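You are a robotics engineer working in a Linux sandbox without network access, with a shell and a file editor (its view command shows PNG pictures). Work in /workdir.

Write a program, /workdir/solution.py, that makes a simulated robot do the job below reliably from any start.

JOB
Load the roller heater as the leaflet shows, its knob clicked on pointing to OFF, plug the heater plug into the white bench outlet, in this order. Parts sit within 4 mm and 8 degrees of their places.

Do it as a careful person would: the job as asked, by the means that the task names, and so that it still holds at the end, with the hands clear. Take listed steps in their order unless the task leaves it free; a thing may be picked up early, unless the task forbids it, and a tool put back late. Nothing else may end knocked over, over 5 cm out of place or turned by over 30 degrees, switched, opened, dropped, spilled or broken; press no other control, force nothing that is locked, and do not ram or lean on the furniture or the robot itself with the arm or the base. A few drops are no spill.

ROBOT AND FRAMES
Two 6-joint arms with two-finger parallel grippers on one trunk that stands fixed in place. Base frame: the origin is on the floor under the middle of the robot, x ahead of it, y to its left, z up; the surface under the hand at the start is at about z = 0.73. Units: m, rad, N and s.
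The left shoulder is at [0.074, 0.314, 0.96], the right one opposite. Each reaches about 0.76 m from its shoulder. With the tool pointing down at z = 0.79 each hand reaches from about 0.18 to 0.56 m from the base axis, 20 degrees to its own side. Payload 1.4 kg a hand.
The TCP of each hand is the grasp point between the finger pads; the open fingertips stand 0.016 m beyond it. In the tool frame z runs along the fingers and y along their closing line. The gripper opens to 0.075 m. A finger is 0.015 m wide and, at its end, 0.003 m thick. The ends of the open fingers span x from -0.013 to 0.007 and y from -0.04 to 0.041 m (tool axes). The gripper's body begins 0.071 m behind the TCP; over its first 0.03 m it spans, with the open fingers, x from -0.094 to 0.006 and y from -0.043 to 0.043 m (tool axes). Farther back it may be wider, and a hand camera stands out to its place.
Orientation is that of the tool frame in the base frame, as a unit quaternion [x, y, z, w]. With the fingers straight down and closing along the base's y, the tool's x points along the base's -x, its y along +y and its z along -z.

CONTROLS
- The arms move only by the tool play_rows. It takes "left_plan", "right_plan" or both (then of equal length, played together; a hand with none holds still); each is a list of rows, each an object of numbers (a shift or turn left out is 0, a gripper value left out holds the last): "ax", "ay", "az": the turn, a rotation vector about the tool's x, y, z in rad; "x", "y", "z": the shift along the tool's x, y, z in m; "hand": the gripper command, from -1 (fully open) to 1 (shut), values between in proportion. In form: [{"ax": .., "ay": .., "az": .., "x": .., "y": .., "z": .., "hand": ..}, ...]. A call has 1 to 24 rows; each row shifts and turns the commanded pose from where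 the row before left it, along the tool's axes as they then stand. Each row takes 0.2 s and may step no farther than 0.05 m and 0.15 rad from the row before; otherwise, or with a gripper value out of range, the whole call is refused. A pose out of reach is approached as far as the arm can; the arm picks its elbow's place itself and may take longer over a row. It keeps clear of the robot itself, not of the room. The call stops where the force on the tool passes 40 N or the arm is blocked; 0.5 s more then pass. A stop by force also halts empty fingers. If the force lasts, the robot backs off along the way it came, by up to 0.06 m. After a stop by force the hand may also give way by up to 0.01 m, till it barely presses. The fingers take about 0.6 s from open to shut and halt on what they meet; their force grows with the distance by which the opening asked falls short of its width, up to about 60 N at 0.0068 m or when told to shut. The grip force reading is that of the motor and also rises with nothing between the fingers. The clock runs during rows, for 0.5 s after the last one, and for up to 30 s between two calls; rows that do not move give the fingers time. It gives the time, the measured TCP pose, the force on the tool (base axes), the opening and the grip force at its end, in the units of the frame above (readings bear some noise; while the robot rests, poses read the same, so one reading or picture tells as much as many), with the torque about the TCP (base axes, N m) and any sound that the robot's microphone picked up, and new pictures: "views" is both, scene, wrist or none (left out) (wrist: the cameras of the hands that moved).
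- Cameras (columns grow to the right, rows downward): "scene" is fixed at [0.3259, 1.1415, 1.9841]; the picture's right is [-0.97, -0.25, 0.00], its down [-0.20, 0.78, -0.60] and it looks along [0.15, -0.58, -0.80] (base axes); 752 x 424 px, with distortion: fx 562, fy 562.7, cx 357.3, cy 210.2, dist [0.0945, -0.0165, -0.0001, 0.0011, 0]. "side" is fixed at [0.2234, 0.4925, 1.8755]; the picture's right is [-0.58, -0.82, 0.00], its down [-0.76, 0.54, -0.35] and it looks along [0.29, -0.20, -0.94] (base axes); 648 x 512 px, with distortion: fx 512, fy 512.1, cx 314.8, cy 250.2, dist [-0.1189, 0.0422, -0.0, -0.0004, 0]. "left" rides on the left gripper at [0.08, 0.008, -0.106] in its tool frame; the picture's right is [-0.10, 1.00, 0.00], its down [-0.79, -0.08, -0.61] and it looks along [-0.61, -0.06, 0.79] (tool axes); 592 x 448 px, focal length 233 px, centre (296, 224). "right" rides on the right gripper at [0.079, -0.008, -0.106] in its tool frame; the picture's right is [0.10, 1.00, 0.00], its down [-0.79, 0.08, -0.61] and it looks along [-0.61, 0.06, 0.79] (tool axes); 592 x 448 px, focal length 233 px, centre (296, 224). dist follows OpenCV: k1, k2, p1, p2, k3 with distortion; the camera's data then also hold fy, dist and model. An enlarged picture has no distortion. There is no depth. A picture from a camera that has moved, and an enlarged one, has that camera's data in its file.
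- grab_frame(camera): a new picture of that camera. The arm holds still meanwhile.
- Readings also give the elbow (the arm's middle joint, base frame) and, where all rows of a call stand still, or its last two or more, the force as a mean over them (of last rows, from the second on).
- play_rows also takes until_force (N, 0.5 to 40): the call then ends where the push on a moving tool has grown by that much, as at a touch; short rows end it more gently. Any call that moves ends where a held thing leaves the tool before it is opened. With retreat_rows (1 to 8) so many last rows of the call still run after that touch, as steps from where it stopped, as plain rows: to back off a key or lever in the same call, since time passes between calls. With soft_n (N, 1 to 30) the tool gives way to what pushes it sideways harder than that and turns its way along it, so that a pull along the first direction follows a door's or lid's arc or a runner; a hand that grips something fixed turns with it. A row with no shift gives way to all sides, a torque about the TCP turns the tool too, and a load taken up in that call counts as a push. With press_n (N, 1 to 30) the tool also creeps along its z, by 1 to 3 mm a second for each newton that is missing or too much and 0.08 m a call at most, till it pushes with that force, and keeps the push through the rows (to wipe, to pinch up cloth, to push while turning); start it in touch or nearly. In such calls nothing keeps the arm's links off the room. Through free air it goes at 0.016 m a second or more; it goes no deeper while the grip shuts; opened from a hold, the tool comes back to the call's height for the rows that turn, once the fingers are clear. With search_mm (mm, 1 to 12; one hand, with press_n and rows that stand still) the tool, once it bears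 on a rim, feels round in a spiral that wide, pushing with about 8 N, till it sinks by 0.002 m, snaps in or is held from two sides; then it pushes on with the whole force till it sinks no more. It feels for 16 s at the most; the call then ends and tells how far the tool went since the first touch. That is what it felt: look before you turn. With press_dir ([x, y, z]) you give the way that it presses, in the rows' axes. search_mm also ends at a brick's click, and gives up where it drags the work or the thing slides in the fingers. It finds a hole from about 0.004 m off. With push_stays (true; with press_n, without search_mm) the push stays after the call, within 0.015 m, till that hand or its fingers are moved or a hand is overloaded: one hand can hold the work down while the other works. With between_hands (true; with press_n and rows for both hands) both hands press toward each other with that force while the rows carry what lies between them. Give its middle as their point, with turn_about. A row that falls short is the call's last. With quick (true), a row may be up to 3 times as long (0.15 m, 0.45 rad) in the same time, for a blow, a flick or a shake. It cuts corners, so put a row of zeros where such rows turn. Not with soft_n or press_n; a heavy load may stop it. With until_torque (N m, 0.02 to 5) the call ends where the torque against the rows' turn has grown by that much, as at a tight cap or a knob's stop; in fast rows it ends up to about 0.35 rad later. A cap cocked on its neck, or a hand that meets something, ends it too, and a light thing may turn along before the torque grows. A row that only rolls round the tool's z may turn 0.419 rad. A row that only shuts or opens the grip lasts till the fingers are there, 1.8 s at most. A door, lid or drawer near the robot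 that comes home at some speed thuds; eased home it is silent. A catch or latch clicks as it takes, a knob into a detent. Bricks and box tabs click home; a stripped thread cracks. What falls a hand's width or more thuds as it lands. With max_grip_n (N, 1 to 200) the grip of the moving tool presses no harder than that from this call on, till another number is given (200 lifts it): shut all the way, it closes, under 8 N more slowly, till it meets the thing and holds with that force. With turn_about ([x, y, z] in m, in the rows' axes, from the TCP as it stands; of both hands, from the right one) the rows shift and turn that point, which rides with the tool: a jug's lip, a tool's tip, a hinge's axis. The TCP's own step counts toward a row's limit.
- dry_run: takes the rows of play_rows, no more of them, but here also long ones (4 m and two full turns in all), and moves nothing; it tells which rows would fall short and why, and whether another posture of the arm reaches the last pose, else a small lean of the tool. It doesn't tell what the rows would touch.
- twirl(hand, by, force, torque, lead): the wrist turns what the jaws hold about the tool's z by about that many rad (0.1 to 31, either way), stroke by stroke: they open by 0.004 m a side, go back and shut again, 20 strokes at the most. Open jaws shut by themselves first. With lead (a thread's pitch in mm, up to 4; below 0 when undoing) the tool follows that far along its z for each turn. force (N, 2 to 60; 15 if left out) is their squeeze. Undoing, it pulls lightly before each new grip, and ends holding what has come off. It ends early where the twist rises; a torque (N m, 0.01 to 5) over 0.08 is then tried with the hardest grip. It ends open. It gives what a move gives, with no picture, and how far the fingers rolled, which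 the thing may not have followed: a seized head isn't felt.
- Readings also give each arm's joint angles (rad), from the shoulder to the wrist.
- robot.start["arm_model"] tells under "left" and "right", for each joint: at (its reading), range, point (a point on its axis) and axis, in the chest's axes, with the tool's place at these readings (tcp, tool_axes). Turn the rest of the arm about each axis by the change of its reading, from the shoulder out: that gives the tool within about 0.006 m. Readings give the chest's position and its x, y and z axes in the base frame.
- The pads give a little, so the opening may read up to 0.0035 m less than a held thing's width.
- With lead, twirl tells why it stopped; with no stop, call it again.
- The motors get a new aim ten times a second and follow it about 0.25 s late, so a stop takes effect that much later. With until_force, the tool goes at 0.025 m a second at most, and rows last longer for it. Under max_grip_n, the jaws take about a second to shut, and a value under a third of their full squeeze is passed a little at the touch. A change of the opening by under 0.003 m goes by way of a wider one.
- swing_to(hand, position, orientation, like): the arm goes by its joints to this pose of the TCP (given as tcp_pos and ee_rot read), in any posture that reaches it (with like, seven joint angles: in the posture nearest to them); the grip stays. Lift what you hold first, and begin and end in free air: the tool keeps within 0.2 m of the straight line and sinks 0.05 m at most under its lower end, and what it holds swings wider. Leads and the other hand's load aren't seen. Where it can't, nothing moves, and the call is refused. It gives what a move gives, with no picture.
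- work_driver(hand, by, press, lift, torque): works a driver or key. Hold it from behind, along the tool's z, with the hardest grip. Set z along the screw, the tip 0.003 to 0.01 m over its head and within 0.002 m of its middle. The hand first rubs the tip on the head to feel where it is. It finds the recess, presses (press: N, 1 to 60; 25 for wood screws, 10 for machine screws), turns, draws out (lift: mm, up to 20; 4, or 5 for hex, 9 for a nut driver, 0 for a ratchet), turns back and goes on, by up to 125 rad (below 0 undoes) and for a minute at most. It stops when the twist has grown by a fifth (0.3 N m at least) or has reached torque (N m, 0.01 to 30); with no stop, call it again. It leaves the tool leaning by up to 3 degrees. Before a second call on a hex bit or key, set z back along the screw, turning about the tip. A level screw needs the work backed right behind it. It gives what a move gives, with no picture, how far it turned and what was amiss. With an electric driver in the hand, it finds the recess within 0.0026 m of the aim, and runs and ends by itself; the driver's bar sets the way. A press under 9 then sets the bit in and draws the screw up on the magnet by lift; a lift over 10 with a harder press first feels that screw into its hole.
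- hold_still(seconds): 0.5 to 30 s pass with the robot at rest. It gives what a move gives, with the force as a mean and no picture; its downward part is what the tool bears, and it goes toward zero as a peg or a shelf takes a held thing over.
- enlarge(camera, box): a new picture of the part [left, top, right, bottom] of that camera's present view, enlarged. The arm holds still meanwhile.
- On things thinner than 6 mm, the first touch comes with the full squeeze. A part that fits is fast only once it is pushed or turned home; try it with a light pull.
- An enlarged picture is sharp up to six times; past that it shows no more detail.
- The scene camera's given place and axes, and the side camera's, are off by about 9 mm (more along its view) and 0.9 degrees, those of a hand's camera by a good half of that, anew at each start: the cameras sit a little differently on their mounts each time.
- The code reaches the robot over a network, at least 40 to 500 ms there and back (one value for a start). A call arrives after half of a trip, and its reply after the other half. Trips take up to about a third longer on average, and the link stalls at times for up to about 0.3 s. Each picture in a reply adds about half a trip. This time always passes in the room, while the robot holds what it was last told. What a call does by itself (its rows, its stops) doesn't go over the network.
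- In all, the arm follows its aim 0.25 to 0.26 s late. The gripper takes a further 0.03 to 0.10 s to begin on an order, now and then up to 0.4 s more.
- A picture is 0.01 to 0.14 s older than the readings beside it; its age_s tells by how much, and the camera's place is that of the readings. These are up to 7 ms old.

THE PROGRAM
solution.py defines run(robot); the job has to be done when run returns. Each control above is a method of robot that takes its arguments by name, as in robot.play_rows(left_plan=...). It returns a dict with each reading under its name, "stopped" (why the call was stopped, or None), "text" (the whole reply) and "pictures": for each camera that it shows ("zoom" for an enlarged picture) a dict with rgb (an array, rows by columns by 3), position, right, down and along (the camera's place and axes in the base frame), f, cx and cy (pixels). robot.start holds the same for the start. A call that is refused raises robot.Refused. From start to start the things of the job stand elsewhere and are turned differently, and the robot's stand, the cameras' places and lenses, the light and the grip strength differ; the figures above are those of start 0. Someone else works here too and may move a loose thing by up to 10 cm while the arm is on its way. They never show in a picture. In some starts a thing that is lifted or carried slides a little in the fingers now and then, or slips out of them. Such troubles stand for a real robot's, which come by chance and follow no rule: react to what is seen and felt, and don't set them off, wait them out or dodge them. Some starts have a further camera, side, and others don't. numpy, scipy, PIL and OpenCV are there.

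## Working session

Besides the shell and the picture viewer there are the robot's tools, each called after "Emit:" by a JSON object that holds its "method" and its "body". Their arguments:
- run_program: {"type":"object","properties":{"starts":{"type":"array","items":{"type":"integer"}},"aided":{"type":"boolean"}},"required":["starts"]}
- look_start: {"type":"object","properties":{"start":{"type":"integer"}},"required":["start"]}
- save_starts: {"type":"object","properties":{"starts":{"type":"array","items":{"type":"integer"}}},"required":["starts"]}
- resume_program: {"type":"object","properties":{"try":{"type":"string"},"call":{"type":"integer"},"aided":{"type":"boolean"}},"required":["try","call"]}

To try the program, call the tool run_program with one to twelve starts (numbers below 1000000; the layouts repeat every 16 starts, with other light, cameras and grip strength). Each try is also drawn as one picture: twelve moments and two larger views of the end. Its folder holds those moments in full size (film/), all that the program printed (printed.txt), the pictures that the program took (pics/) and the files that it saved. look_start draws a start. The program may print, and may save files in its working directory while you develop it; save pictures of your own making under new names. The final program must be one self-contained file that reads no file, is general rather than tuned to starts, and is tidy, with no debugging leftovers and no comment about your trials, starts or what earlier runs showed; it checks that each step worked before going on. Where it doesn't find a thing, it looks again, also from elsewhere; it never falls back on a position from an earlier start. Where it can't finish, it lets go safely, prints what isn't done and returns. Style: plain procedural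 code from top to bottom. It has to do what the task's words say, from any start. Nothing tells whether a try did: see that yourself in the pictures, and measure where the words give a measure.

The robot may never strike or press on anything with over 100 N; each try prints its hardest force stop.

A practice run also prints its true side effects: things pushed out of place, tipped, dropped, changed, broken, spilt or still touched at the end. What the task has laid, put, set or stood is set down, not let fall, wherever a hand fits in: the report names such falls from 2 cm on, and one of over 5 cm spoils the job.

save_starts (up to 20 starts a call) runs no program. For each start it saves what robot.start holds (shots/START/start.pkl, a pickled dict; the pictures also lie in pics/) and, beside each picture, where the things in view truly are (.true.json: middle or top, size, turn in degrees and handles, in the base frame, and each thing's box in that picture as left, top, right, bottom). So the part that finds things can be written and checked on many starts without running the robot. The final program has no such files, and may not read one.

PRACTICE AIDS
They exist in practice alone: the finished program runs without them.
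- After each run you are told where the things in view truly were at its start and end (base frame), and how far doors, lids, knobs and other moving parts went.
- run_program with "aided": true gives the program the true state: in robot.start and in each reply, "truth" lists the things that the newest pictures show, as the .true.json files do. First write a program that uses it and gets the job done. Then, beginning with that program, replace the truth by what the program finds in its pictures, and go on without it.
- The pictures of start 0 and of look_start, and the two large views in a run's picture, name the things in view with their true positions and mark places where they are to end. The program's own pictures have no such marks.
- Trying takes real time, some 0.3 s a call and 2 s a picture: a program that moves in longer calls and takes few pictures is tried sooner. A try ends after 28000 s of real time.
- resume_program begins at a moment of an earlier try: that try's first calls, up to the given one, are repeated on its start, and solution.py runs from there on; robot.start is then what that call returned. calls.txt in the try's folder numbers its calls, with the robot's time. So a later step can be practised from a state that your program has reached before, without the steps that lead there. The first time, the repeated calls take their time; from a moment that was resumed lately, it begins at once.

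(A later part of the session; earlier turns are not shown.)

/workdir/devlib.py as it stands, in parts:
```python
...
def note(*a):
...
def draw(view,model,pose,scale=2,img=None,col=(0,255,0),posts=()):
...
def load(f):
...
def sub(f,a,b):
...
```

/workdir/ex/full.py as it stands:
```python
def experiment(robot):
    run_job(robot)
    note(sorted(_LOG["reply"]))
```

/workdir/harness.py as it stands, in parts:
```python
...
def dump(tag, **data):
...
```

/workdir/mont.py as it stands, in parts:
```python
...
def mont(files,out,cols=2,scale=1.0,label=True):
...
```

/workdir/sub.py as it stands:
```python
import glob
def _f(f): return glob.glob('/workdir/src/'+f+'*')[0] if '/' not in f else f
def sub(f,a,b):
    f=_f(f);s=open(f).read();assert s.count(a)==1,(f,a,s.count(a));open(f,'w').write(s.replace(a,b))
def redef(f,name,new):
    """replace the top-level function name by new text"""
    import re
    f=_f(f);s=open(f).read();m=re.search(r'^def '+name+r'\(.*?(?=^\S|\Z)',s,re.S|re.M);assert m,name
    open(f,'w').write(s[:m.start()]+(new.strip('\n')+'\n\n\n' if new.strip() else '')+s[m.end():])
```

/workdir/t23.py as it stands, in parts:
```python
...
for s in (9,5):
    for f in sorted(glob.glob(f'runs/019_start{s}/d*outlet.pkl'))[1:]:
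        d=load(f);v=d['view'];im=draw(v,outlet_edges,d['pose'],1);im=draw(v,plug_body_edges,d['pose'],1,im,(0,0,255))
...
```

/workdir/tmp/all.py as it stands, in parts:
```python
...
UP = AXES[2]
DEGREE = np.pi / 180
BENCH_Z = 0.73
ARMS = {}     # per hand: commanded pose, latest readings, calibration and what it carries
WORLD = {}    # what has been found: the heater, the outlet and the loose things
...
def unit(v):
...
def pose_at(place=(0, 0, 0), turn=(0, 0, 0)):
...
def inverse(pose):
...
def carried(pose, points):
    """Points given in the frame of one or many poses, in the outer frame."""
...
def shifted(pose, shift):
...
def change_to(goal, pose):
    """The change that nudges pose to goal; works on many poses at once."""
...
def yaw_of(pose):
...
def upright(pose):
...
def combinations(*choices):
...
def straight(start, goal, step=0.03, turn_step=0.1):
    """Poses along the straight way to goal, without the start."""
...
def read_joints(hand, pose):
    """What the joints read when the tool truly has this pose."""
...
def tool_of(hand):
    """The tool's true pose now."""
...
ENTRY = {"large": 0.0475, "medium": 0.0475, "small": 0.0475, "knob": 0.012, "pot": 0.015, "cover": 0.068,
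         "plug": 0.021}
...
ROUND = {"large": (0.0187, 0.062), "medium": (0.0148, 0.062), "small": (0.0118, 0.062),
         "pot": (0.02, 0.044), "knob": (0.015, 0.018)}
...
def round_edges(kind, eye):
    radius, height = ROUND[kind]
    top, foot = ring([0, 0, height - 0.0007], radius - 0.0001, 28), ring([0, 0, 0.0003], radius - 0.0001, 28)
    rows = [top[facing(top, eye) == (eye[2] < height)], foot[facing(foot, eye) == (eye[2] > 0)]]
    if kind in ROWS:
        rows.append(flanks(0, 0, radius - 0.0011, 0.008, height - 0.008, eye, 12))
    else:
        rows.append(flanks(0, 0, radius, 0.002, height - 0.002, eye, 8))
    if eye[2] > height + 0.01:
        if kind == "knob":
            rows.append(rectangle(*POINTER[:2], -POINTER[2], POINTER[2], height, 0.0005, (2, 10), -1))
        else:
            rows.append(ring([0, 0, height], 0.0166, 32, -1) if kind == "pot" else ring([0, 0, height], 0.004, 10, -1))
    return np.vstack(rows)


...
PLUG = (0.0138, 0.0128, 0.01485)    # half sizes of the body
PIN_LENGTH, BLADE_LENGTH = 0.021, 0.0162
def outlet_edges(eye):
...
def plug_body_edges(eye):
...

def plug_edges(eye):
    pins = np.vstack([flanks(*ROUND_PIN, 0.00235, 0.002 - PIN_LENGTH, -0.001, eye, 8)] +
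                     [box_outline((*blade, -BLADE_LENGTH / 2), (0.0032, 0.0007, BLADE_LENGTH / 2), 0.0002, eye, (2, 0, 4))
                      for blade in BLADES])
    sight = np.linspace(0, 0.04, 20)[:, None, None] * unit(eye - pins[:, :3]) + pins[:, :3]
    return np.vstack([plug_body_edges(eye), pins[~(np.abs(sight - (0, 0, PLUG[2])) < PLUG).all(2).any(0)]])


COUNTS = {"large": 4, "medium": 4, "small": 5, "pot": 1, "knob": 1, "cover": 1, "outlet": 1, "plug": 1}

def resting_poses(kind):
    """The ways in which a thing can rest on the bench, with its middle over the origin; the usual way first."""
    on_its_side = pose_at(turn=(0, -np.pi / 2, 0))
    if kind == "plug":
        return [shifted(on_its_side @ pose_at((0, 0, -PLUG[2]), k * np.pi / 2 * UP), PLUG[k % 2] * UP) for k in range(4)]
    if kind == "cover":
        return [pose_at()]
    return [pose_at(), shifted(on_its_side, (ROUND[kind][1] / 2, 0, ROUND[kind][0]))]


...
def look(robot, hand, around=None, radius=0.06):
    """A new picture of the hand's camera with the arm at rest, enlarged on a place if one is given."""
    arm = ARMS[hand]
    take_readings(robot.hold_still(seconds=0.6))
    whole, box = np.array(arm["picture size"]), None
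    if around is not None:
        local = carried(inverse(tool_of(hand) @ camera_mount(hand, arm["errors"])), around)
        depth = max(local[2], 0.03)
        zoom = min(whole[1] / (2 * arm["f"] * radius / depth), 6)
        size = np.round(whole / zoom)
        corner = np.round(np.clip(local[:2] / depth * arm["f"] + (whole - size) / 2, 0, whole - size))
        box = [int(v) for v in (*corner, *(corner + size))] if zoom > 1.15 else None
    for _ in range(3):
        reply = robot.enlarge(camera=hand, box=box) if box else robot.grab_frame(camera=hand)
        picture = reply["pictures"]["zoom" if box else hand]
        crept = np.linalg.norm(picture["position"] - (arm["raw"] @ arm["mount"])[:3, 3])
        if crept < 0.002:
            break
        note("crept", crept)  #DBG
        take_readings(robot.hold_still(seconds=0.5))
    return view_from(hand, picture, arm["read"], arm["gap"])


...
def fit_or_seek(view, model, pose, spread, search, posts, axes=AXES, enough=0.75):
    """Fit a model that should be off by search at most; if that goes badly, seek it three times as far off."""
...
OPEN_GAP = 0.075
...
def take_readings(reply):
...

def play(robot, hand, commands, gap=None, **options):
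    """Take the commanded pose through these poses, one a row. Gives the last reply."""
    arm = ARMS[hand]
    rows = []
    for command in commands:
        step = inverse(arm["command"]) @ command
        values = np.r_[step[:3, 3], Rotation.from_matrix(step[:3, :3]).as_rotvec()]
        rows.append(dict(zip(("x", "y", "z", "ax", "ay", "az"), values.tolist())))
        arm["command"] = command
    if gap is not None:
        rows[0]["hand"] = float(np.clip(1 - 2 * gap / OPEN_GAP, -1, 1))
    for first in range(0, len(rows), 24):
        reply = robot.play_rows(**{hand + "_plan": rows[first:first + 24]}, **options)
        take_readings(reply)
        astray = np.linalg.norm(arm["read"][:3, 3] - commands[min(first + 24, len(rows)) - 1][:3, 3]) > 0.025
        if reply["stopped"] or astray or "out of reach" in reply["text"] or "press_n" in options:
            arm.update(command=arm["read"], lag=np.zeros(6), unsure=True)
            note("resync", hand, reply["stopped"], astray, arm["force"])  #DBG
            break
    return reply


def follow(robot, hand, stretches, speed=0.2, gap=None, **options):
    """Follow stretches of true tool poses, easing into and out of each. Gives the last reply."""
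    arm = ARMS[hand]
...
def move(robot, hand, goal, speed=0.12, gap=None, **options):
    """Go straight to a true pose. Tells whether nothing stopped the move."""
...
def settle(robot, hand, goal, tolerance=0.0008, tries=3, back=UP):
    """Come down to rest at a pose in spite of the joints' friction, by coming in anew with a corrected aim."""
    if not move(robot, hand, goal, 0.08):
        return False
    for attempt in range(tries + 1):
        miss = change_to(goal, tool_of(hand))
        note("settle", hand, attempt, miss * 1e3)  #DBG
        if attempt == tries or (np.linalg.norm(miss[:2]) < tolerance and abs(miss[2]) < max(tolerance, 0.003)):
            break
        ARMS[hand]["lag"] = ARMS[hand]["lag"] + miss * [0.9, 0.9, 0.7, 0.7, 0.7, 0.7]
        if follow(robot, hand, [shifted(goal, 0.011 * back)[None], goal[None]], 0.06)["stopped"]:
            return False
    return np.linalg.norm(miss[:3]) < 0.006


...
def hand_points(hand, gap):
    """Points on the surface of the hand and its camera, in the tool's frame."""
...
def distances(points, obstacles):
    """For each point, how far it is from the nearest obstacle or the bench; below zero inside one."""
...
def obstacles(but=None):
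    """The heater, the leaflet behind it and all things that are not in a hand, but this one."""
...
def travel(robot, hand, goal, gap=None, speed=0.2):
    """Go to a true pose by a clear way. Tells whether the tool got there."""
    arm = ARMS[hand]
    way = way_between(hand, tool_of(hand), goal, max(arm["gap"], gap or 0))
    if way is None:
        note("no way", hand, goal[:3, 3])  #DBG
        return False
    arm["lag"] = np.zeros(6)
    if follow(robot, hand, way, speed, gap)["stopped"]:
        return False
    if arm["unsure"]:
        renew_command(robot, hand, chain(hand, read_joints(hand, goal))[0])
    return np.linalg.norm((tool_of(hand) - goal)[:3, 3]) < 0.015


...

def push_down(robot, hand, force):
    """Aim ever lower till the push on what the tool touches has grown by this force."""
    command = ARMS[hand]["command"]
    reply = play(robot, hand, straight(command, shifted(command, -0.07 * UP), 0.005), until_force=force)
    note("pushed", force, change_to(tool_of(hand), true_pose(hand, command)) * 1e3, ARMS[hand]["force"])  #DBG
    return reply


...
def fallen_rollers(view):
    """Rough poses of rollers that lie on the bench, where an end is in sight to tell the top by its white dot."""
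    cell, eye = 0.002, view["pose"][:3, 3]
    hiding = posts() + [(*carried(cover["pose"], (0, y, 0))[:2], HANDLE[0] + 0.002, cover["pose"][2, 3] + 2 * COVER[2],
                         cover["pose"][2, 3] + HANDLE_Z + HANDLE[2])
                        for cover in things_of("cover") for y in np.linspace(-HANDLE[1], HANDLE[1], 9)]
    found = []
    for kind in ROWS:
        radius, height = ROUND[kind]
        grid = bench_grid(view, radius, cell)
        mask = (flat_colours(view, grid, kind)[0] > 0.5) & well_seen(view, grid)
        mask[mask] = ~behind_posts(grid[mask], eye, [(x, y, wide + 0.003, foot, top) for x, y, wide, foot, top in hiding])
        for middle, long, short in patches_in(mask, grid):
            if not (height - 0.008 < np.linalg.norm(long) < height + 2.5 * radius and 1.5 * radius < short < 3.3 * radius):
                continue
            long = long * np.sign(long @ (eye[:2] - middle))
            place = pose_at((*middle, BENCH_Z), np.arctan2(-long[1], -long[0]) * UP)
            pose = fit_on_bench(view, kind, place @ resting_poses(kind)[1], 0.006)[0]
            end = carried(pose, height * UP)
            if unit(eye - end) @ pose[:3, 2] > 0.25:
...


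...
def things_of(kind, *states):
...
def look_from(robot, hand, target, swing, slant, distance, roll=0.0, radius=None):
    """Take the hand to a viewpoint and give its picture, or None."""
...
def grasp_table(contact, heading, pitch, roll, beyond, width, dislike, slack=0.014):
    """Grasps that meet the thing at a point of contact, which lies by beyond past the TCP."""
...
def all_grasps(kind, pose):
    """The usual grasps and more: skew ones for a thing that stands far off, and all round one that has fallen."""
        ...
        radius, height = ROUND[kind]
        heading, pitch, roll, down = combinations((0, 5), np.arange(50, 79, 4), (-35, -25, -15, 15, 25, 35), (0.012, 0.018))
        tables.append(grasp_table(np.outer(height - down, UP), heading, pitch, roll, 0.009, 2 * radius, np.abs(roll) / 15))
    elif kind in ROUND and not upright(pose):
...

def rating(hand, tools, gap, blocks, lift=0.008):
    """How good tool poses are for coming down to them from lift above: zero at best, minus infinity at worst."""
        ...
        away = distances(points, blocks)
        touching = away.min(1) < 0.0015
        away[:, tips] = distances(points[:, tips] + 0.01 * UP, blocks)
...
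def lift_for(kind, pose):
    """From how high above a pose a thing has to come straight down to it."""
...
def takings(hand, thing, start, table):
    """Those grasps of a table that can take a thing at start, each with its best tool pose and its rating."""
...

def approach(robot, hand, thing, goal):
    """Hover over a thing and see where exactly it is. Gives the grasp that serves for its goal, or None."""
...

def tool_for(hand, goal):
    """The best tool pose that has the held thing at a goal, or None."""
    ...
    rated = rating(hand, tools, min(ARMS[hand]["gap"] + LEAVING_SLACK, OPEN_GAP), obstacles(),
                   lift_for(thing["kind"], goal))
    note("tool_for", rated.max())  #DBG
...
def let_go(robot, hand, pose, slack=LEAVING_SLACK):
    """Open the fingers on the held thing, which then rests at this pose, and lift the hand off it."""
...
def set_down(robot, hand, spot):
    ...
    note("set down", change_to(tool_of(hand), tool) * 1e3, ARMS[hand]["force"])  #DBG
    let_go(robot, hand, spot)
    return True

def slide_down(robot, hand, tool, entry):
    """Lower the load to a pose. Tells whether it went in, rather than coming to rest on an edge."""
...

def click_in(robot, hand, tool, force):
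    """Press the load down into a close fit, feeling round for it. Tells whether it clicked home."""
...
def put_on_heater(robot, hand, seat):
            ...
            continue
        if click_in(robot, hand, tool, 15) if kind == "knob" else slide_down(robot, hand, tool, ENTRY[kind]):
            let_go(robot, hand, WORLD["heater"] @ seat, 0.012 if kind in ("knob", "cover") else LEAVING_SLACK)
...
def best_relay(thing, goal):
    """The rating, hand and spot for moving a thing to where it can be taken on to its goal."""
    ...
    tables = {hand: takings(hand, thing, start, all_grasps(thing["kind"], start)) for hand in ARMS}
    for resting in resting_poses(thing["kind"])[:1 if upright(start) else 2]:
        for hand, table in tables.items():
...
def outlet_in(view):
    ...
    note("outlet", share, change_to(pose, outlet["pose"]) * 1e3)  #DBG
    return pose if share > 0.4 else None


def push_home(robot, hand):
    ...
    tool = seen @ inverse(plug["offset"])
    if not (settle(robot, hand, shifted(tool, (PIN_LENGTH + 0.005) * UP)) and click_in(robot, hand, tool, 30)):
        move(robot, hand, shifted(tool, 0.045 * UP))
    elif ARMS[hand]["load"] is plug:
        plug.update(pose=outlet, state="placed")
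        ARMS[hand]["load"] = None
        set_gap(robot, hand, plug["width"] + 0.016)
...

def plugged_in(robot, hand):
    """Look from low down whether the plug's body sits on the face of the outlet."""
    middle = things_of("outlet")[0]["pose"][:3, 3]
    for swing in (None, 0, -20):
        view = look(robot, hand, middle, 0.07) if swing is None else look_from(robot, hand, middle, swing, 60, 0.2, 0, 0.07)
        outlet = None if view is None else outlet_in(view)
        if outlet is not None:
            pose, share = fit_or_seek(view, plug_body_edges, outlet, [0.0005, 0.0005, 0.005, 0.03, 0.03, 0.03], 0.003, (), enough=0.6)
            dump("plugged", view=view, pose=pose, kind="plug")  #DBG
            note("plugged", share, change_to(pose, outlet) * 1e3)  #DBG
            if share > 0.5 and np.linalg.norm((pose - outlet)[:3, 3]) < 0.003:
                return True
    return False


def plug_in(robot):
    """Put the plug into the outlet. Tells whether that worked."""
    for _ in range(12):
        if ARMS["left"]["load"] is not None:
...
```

View /workdir/tmp/a.png

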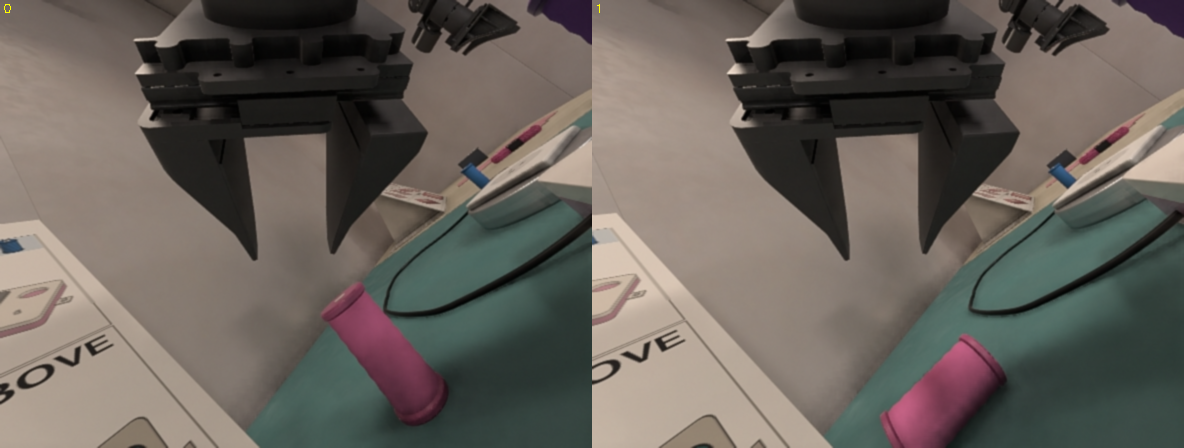

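```bash
cd /workdir; python - <<'E'
from sub import *
sub('55','''        heading, pitch, roll, down = combinations((0, 5), np.arange(50, 79, 4), (-35, -25, -15, 15, 25, 35), (0.012, 0.018))
        tables.append(grasp_table(np.outer(height - down, UP), heading, pitch, roll, 0.009, 2 * radius, np.abs(roll) / 15))''',
'''        heading, pitch, roll, down = combinations((0, 5), np.arange(50, 79, 3), (-45, -35, -25, -15, 15, 25, 35, 45), (0.012, 0.018))
        tables.append(grasp_table(np.outer(height - down, UP), heading, pitch, roll, 0.009, 2 * radius, np.abs(roll) / 15,
                                  0.014 + 0.0005 * np.abs(roll)))''')
sub('25','''    return [pose_at(), shifted(on_its_side, (ROUND[kind][1] / 2, 0, ROUND[kind][0]))]''',
'''    radius, height = ROUND[kind]
    leaning = pose_at(radius * np.sin(LEAN) * UP, (0, LEAN, 0))
    return [pose_at(), leaning, shifted(on_its_side, (height / 2, 0, radius))]''')
sub('25','''COUNTS = {''','''LEAN = 9 * DEGREE    # a round thing that is let go leaning so far rights itself
COUNTS = {''')
sub('42','resting_poses(kind)[1]','resting_poses(kind)[-1]')
sub('70','''    for resting in resting_poses(thing["kind"])[:1 if upright(start) else 2]:''','''    for resting in resting_poses(thing["kind"])[:2 if upright(start) else 3]:''')
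E
cat > t26.py <<'E'
from devlib import *
d=load('runs/019_start14/d*world.pkl')
th=max(things_of('medium','loose'),key=lambda t:t['pose'][0,3]);print(th['pose'][:3,3])
for dx in (0,.004,.008):
    st=shifted(th['pose'],(dx,0,0))
    tb=all_grasps('medium',st);tb['k']=np.arange(len(tb['gap']));raw=tb['tool'].copy()
    t=takings('left',th,st,tb)
    for i in np.argsort(-t['rating'])[:6]:
        T=t['tool'][i];P=carried(T,hand_points('left',t['gap'][i]));a=distances(P,obstacles(but=th))
        print(dx,round(t['rating'][i],2),Rotation.from_matrix(T[:3,:3]).as_euler('ZYZ',True).round(),T[2,3].round(3),read_joints('left',T),a.min().round(4),hand_points('left',t['gap'][i])[a.argmin()])
t0=time.time();r=best_relay(th,WORLD['heater']@pose_at((-.005,0,.042)));print(r,time.time()-t0)
E
python t26.py
```

```text
[0.78  0.135 0.731]
0 -5.02 [-35. 112.  45.] 0.784 [-0.159  1.461  2.457 -0.15  -0.429  0.942] 0.0055 [ 0.102 -0.    -0.117]
0 -5.08 [-40. 112.  45.] 0.784 [-0.137  1.496  2.537 -0.082 -0.528  0.993] 0.0078 [ 0.006  0.045 -0.02 ]
0 -5.11 [-45. 106.  45.] 0.783 [-0.107  1.524  2.5   -0.239 -0.659  0.982] 0.0073 [ 0.006  0.045 -0.02 ]
0 -5.17 [-40. 109.  45.] 0.784 [-0.133  1.481  2.455 -0.207 -0.543  0.966] 0.0042 [ 0.084 -0.002 -0.13 ]
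0 -5.22 [-40. 106.  45.] 0.783 [-0.129  1.479  2.399 -0.32  -0.556  0.939] 0.004 [ 0.084 -0.002 -0.13 ]
0 -5.34 [-45. 103.  45.] 0.783 [-0.103  1.529  2.457 -0.351 -0.673  0.946] 0.0067 [ 0.007 -0.044 -0.09 ]
0.004 -5.2 [-40. 106.  45.] 0.783 [-0.128  1.509  2.463 -0.286 -0.557  0.939] 0.0065 [ 0.006  0.04  -0.009]
0.004 -5.24 [-35. 112.  45.] 0.784 [-0.158  1.495  2.53  -0.111 -0.43   0.942] 0.0072 [ 0.006  0.045 -0.02 ]
0.004 -5.49 [-40. 109.  45.] 0.784 [-0.132  1.515  2.528 -0.169 -0.544  0.967] 0.0053 [ 0.006  0.045 -0.02 ]
0.004 -5.61 [-35. 109.  45.] 0.784 [-0.155  1.48   2.447 -0.234 -0.441  0.922] 0.0026 [ 0.084 -0.002 -0.13 ]
0.004 -5.74 [-40. 109.  45.] 0.778 [-0.132  1.535  2.544 -0.172 -0.544  0.967] 0.0053 [ 0.006  0.045 -0.02 ]
0.004 -5.8 [-35. 112.  45.] 0.778 [-0.158  1.514  2.544 -0.116 -0.43   0.942] 0.0045 [ 0.084 -0.002 -0.13 ]
0.008 -6.15 [-40. 106.  45.] 0.783 [-0.127  1.544  2.538 -0.247 -0.558  0.939] 0.003 [ 0.006  0.045 -0.02 ]
0.008 -6.21 [-35. 109.  45.] 0.784 [-0.154  1.514  2.519 -0.196 -0.442  0.922] 0.0027 [ 0.084 -0.002 -0.13 ]
0.008 -6.3 [-30. 109.  45.] 0.784 [-0.177  1.491  2.467 -0.241 -0.339  0.881] 0.0026 [ 0.084 -0.002 -0.13 ]
0.008 -6.37 [-30. 112.  45.] 0.784 [-0.179  1.51   2.556 -0.116 -0.33   0.896] 0.0029 [ 0.102 -0.    -0.117]
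0.008 -6.55 [-35. 112.  45.] 0.784 [-0.157  1.539  2.621 -0.064 -0.431  0.943] 0.0032 [ 0.006  0.045 -0.02 ]
0.008 -6.79 [-40. 106.  45.] 0.777 [-0.127  1.566  2.557 -0.248 -0.558  0.939] 0.003 [ 0.006  0.045 -0.02 ]
(np.float64(-5.567194631238009), 'left', array([[ 0.981,  0.192, -0.   ,  0.405],
       [-0.192,  0.981, -0.   ,  0.301],
       [ 0.   ,  0.   ,  1.   ,  0.729],
       [ 0.   ,  0.   ,  0.   ,  1.   ]])) 1.0603842735290527
```

```bash
cd /workdir; python - <<'E'
from sub import *
redef('60','click_in','''def feel_in(robot, hand, tool, entry):
    """Lower the load a little into a close fit; where it rests on the rim, feel round for the way in."""
    aim = shifted(tool, (entry - 0.009) * UP)
    turns = np.arange(0, 4, 0.1)
    spiral = np.c_[np.cos(2 * np.pi * turns), np.sin(2 * np.pi * turns), 0 * turns] * (0.0012 + 0.001 * turns[:, None])
    move(robot, hand, aim, 0.03)
    centre = ARMS[hand]["command"]
    for shifts in np.split(spiral, 4) + [None]:
        note("feel", change_to(tool_of(hand), tool) * 1e3, ARMS[hand]["force"])  #DBG
        if (tool_of(hand) - tool)[2, 3] < entry - 0.005:
            return True
        if shifts is None or play(robot, hand, [shifted(centre, shift) for shift in shifts] + [centre])["stopped"]:
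            return False


def click_in(robot, hand, tool, entry):
    """Press the load down into a close fit. Tells whether it clicked home."""
    WORLD["clicked"] = False
    if not feel_in(robot, hand, tool, entry):
        return False
    for force in (18, 28):
        command = ARMS[hand]["command"]
        if not play(robot, hand, straight(command, shifted(command, -0.11 * UP), 0.005), until_force=force)["stopped"]:
            play(robot, hand, straight(ARMS[hand]["command"], command, 0.02))
        note("pushed", force, change_to(tool_of(hand), tool) * 1e3, ARMS[hand]["force"])  #DBG
        if WORLD["clicked"]:
            return True
    return False
''')
redef('35','push_down','')
sub('35','''        astray = np.linalg.norm(arm["read"][:3, 3] - commands[min(first + 24, len(rows)) - 1][:3, 3]) > 0.025
        if reply["stopped"] or astray or "out of reach" in reply["text"] or "press_n" in options:
            arm.update(command=arm["read"], lag=np.zeros(6), unsure=True)
            note("resync", hand, reply["stopped"], astray, arm["force"])  #DBG
            break
''','''        if reply["stopped"] or "out of reach" in reply["text"]:
            arm.update(command=arm["read"], lag=np.zeros(6), unsure=True)
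            note("resync", hand, reply["stopped"], arm["force"])  #DBG
            break
        if np.linalg.norm(arm["read"][:3, 3] - commands[min(first + 24, len(rows)) - 1][:3, 3]) > 0.025:
            arm["unsure"] = True
            note("astray", hand, change_to(arm["read"], arm["command"]) * 1e3, arm["force"])  #DBG
''')
sub('60','click_in(robot, hand, tool, 15) if kind == "knob" else slide_down(robot, hand, tool, ENTRY[kind]):','(click_in if kind == "knob" else slide_down)(robot, hand, tool, ENTRY[kind]):')
sub('80','click_in(robot, hand, tool, 30)','click_in(robot, hand, tool, PIN_LENGTH)')
sub('55','def rating(hand, tools, gap, blocks, lift=0.008):','def rating(hand, tools, gap, blocks, lift=0.008, least=0.0015):')
sub('55','touching = away.min(1) < 0.0015','touching = away.min(1) < least')
sub('60','''                   lift_for(thing["kind"], goal))''','''                   lift_for(thing["kind"], goal), least=-0.0015)''')
sub('60','''    let_go(robot, hand, spot)
''','''    let_go(robot, hand, pose_at((*spot[:2, 3], BENCH_Z), yaw_of(spot) * UP) if upright(spot) else spot)
''')
sub('25','''def plug_edges(eye):
''','''def behind_plug(rows, eye):
    sight = np.linspace(0.0005, 0.06, 40)[:, None, None] * unit(eye - rows[:, :3]) + rows[:, :3]
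    return (np.abs(sight - (0, 0, PLUG[2])) < PLUG).all(2).any(0)


def plugged_edges(eye):
    rows = outlet_edges(eye)
    return np.vstack([plug_body_edges(eye), rows[~behind_plug(rows, eye)]])


def plug_edges(eye):
''')
sub('25','''    sight = np.linspace(0, 0.04, 20)[:, None, None] * unit(eye - pins[:, :3]) + pins[:, :3]
    return np.vstack([plug_body_edges(eye), pins[~(np.abs(sight - (0, 0, PLUG[2])) < PLUG).all(2).any(0)]])''',
'''    return np.vstack([plug_body_edges(eye), pins[~behind_plug(pins, eye)]])''')
E
cat > t27.py <<'E'
from devlib import *
ims=[]
def seen_outlet(eye):
    rows=outlet_edges(eye);return rows[~behind_plug(rows,eye)]
for s in (9,5):
    for f in sorted(glob.glob(f'runs/019_start{s}/d*outlet.pkl'))[1:]:
        d=load(f);v=d['view'];o=things_of('outlet')[0]['pose']
        p,sh=fit_or_seek(v,plugged_edges,o,[0.003] * 3 + [0.01, 0.01, 0.02], 0.004,(),enough=.6)
        p1,sh1=fit_or_seek(v,seen_outlet,p,[0.002] * 3 + [0.01, 0.01, 0.02], 0.002,(),enough=0)
        p2,sh2=fit_or_seek(v,plug_body_edges,p1,[0.0005, 0.0005, 0.005, 0.03, 0.03, 0.03], 0.003,(),enough=0)
        print(sh,change_to(p,o)*1e3,sh1,change_to(p1,p)*1e3,sh2,change_to(p2,p1)*1e3)
        im=draw(v,seen_outlet,p1,1);im=draw(v,plug_body_edges,p2,1,im,(0,0,255))
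        ims.append(im[::-1,::-1].copy())
mont(ims,'tmp/a.png',3,.8)
E
python t27.py
```

```text
0.639344262295082 [ 2.753  2.86  -0.95  -3.893 -2.499  8.608] 0.6290322580645161 [-1.209  0.984  0.853  0.791  3.304 -1.623] 0.65 [ 0.193 -0.095 -0.078  8.609  8.577 -3.193]
0.6115702479338843 [ 2.066  2.102 -1.407 -4.664 -4.397  6.068] 0.5573770491803278 [-1.078  0.682  0.82   2.242  2.547  3.688] 0.6 [ 0.174 -0.081 -0.029  4.282  3.727  6.511]
0.6967213114754098 [ 2.176  2.83  -1.759 -6.943 -0.497  5.834] 0.6935483870967742 [-1.207  0.985  1.031  1.259  3.855 -0.37 ] 0.7 [ 0.433 -0.055 -0.329 14.513 14.723  9.44 ]
0.7154471544715447 [ 2.496  1.98  -0.135 -1.558 -4.781 11.452] 0.5714285714285714 [-0.343  0.344  0.282 -0.25  -0.048  2.841] 0.9333333333333333 [ 0.012 -0.146 -0.171 14.778 20.951 -0.588]
0.6916666666666667 [ 1.837  1.328 -0.922 -5.867 -5.206  1.704] 0.5166666666666667 [-0.583  0.524  0.527  0.953 -1.443 -1.114] 0.9 [ 0.219 -0.24  -0.369 14.703 17.727  4.093]
0.6475409836065574 [ 2.046  2.428 -0.5   -5.75  -2.224  5.329] 0.7741935483870968 [-1.106  0.885  0.851  1.032  1.663  2.167] 0.7833333333333333 [  0.109  -0.163  -0.113  -5.177  19.98  -12.242]
```

View /workdir/tmp/a.png

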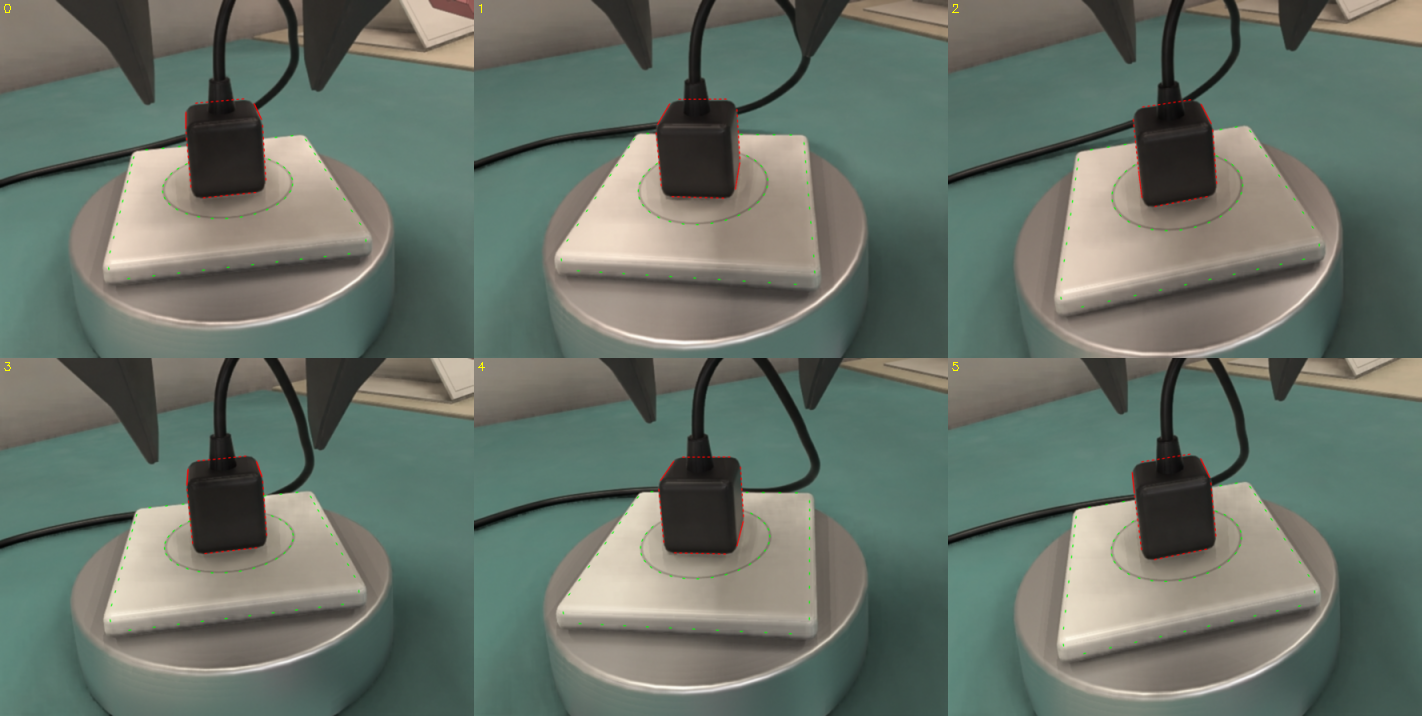

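```bash
cd /workdir; python - <<'E'
from sub import *
sub('25','''def plugged_edges(eye):
    rows = outlet_edges(eye)
    return np.vstack([plug_body_edges(eye), rows[~behind_plug(rows, eye)]])
''','''def filled_outlet_edges(eye):
    rows = outlet_edges(eye)
    return rows[~behind_plug(rows, eye)]
''')
redef('80','plugged_in','''def plugged_in(robot, hand):
    """Look from low down whether the plug's body sits on the face of the outlet."""
    expected, spread = things_of("outlet")[0]["pose"], [0.003] * 3 + [0.01, 0.01, 0.02]
    for swing in (None, 0, -20):
        view = (look(robot, hand, expected[:3, 3], 0.07) if swing is None
                else look_from(robot, hand, expected[:3, 3], swing, 60, 0.2, 0, 0.07))
        if view is None:
            continue
        both = fit_or_seek(view, lambda eye: np.vstack([plug_body_edges(eye), filled_outlet_edges(eye)]), expected, spread,
                           0.004, (), enough=0.6)[0]
        outlet, outlet_share = fit_or_seek(view, filled_outlet_edges, both, spread, 0.002, (), enough=0)
        plug, plug_share = fit_or_seek(view, plug_body_edges, outlet, [0.0005, 0.0005, 0.005] + [0.03] * 3, 0.003, (), enough=0)
        dump("plugged", view=view, pose=plug, kind="plug")  #DBG
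        note("plugged", outlet_share, plug_share, change_to(plug, outlet) * 1e3)  #DBG
        if min(outlet_share, plug_share) > 0.42 and np.linalg.norm((plug - outlet)[:3, 3]) < 0.003:
            return True
    return False
''')
sub('80','''    return pose if share > 0.4 else None
''','''    return pose if share > 0.5 else None
''')
sub('80','''        plug.update(pose=outlet, state="placed")
''','''        plug.update(pose=seen, state="placed")
        things_of("outlet")[0]["pose"] = seen
''')
sub('30','if crept < 0.002:','if crept < 0.003:')
E
cat > summ.py <<'E'
"""summ.py RUN_GLOB : short account of runs"""
import sys,glob,re,collections
for r in sorted(glob.glob('runs/'+sys.argv[1]+'*')):
    try: L=open(r+'/log.txt').read().splitlines()
    except OSError: continue
    sh=collections.defaultdict(list);odd=[];cnt=collections.Counter();kind='';sit=0
    for l in L:
        w=l.split()
        if len(w)<4 or not w[1].startswith('#'): odd.append(l[:150]);continue
        k=w[3];cnt[k]+=1;nums=[float(x) for x in re.findall(r'-?\d+\.?\d*(?:e-?\d+)?',' '.join(w[4:]))]
        if k in('hover','load','heater','sits','over','outlet','plugged'): sh[k].append(nums[0])
        if k=='approach': kind=w[5]
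        bad=(k in('lost','no','refused','astray','crept','search') or k=='text:' and 'changed by as much' not in l or k=='relay' and nums[:1]<[-3] or k=='approach' and ('inf' in l or nums[3]<-3)
           or k=='hover' and (nums[0]<.6 or max(map(abs,nums[1:]))>6) or k=='load' and (nums[0]<.6 and kind!='cover' or max(map(abs,nums[1:4]))>4 or max(map(abs,nums[4:7]))>90) or k=='heater' and nums[0]<.5
           or k=='sits' and (nums[0]<.6 or max(map(abs,nums[1:4]))>2.3) or k=='lower' and nums[3]-1e3*nums[0]>6 or k=='tool_for' and 'inf' in l or k=='grip' and abs(nums[0]-nums[1])>2.5
           or k in('pushed','plugged') or k=='feel' and 'f' in sys.argv[2:])
        if bad: odd.append(w[0]+' '+w[1]+' '+kind+': '+re.sub(r'\s+',' ',' '.join(w[3:]))[:130])
    print('==',r,L[-1].split()[:3],{k:(len(v),round(min(v),2)) for k,v in sh.items()},'relays',cnt['relay'],'feel',cnt['feel'])
    last=None
    for o in odd:
        key=o.split(':',1)[-1][:12]
        if key!=last or 'all' in sys.argv: print('  ',o)
        last=key
E
python summ.py 019_start[159]
```

```text
== runs/019_start13 ['783.7', '#357', 'c77'] {'hover': (14, 0.8), 'load': (14, 0.64), 'heater': (27, 0.61), 'sits': (13, 0.71)} relays 0 feel 0
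   704.1 #329 small: load 0.9143 [ 1.84 0.24 -4.93 -3.62 2.63 5.82] 22.2
   770.7 #353 knob: text: the left tool went since the first touch: [0.0003, 0.0006, 0.0002]
   771.9 #354 knob: pushed 1 [ 4.04 -0.64 3.98 -1.94 -20.5 -1.74] [0. 0. 0.5]
   774.1 #355 knob: tool_for -inf
== runs/019_start14 ['514.0', '#251', 'c59'] {'hover': (9, 0.08), 'load': (7, 0.69), 'heater': (14, 0.69), 'sits': (7, 0.81)} relays 10 feel 0
   160.2 #85 : search ['cover'] left (0.38, 0.08) 25
   208.8 #101 : relay -inf None None
   468.5 #234 medium: approach left medium [779.82 134.86 730.7 ] -7.0933 73.97
   489.2 #242 medium: text: stopped in row 9 (left hand): the arm was blocked (hand on something outside); the commanded pose is now the measured one
   490.8 #243 medium: relay -inf None None
   490.8 #243 medium: approach left medium [780. 135.13 729.8 ] -7.2948 73.983
   498.6 #247 medium: hover 0.0806 [-1. -0.32 -0.05]
   498.6 #247 medium: search ['medium'] left [0.78 0.14] 0
   506.5 #250 medium: relay -inf None None
   506.5 #250 medium: approach left medium [776.05 117.47 744.3 ] -inf 180.0
   506.5 #250 medium: relay -inf None None
   506.5 #250 medium: approach left medium [776.05 117.47 744.3 ] -inf 180.0
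   506.5 #250 medium: relay -inf None None
   506.5 #250 medium: approach left medium [776.05 117.47 744.3 ] -inf 180.0
   506.5 #250 medium: relay -inf None None
   506.5 #250 medium: approach left medium [776.05 117.47 744.3 ] -inf 180.0
   506.5 #250 medium: relay -inf None None
   506.5 #250 medium: approach left medium [776.05 117.47 744.3 ] -inf 180.0
   506.5 #250 medium: relay -inf None None
   506.5 #250 medium: approach left medium [776.05 117.47 744.3 ] -inf 180.0
   506.5 #250 medium: relay -inf None None
   506.5 #250 medium: approach left medium [776.05 117.47 744.3 ] -inf 180.0
== runs/019_start5 ['1036.9', '#572', 'c119'] {'hover': (19, 0.77), 'load': (19, 0.63), 'heater': (32, 0.67), 'sits': (16, 0.72), 'over': (2, 0.41), 'outlet': (4, 0.35)} relays 2 feel 0
   656.0 #362 knob: text: the left tool went since the first touch: [-0.0003, -0.0001, -0.0008] | heard: snap | stopped in row 4 (left hand): it sank 
   780.3 #432 plug: crept 0.002
   829.1 #452 plug: text: the left tool went since the first touch: [0.0005, -0.0003, -0.0103] | heard: snap
   830.0 #453 plug: pushed 1 [ 0.62 -0.33 3.15 -1.21 -3.41 -0.66] [-0.8 0.5 1.2]
   841.5 #464 plug: search ['plug'] left [ 0.59 -0. ] 0
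== runs/019_start9 ['1129.7', '#645', 'c121'] {'hover': (19, 0.71), 'load': (22, 0.6), 'heater': (34, 0.62), 'sits': (16, 0.71), 'over': (2, 0.62), 'outlet': (4, 0.3)} relays 2 feel 0
   18.9 #8 : crept 0.0021
   429.6 #243 medium: lower -0.001 [ 0.51 0.36 6.24 -2.73 -3.56 -0.26] [ 0.2 -0.4 2.2]
   676.5 #379 knob: text: the left tool went since the first touch: [0.0001, -0.0004, 0.0002]
   677.3 #380 knob: pushed 1 [ 2.62 -0. 2.67 0.75 -13.75 -0.06] [ 0.5 -0.5 0.1]
   705.9 #390 knob: text: the left tool went since the first touch: [0.0001, -0.0007, -0.0003]
   706.7 #391 knob: pushed 1 [ 0.67 0.59 2.59 8.96 -6.23 -3.45] [ 0.1 0. -0.3]
   720.9 #401 knob: text: the left tool went since the first touch: [0.0, 0.0001, -0.0008] | heard: snap | stopped in row 4 (left hand): it sank and b
   780.6 #435 cover: crept 0.0021
   914.9 #510 plug: text: the left tool went since the first touch: [0.0006, -0.0003, -0.0081] | heard: snap
   915.8 #511 plug: pushed 1 [ 0.4 -0.91 2.76 -5.82 -2.31 0.22] [0. 0.5 0.6]
   926.8 #522 plug: search ['plug'] left [ 0.58 -0.03] 0
   941.0 #531 plug: crept 0.0022
   944.6 #536 plug: search ['plug'] left (0.38, 0.08) 25
   976.8 #557 plug: crept 0.002
   977.9 #559 plug: search ['plug'] right (0.42, -0.22) 25
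```

```bash
cd /workdir; python - <<'E'
from sub import *
redef('35','play','''def play(robot, hand, commands, gap=None, **options):
    """Take the commanded pose through these poses, one a row, as long as the arm follows. Gives the last reply."""
    arm = ARMS[hand]
    for first in range(0, len(commands), 24):
        rows = []
        for command in commands[first:first + 24]:
            step = inverse(arm["command"]) @ command
            values = np.r_[step[:3, 3], Rotation.from_matrix(step[:3, :3]).as_rotvec()]
            rows.append(dict(zip(("x", "y", "z", "ax", "ay", "az"), values.tolist())))
            arm["command"] = command
        if gap is not None:
            rows[0]["hand"] = float(np.clip(1 - 2 * gap / OPEN_GAP, -1, 1))
        reply = robot.play_rows(**{hand + "_plan": rows}, **options)
        take_readings(reply)
        if reply["stopped"] or "out of reach" in reply["text"]:
            arm.update(command=arm["read"], lag=np.zeros(6), unsure=True)
            note("resync", hand, reply["stopped"], arm["force"])  #DBG
            break
        if np.linalg.norm((arm["read"] - arm["command"])[:3, 3]) > 0.025:
            arm["unsure"] = True
            note("astray", hand, change_to(arm["read"], arm["command"]) * 1e3, arm["force"])  #DBG
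            break
    return reply
''')
sub('35','''    if follow(robot, hand, way, speed, gap)["stopped"]:
        return False
    if arm["unsure"]:''','''    if follow(robot, hand, way, speed, gap)["stopped"] or np.linalg.norm((tool_of(hand) - goal)[:3, 3]) > 0.04:
        return False
    if arm["unsure"]:''')
sub('35','''        if attempt == tries or (np.linalg.norm(miss[:2]) < tolerance and abs(miss[2]) < max(tolerance, 0.003)):
            break''','''        there = np.linalg.norm(miss[:2]) < tolerance and abs(miss[2]) < max(tolerance, 0.003)
        if there or attempt == tries or np.linalg.norm(miss[:3]) > 0.016:
            break''')
E
grep -h " settle " runs/019_start{5,9,13}/log.txt | python -c "
import sys,re,numpy as np
m=np.array([[float(x) for x in re.findall(r'-?\d+\.?\d*(?:e-?\d+)?',l.split('settle')[1])][:4] for l in sys.stdin])
for a in range(4): k=m[m[:,0]==a];print(a,len(k),np.percentile(np.linalg.norm(k[:,1:],axis=1),[50,90,100]).round(1))"
sed -i 's/^    note(sorted.*$//' ex/full.py; python build.py ex/full.py
```

```text
0 108 [ 3.1  5.7 12.8]
1 87 [2.  3.7 5.6]
2 40 [1.6 3.5 4.7]
3 18 [1.4 2.6 3. ]
```

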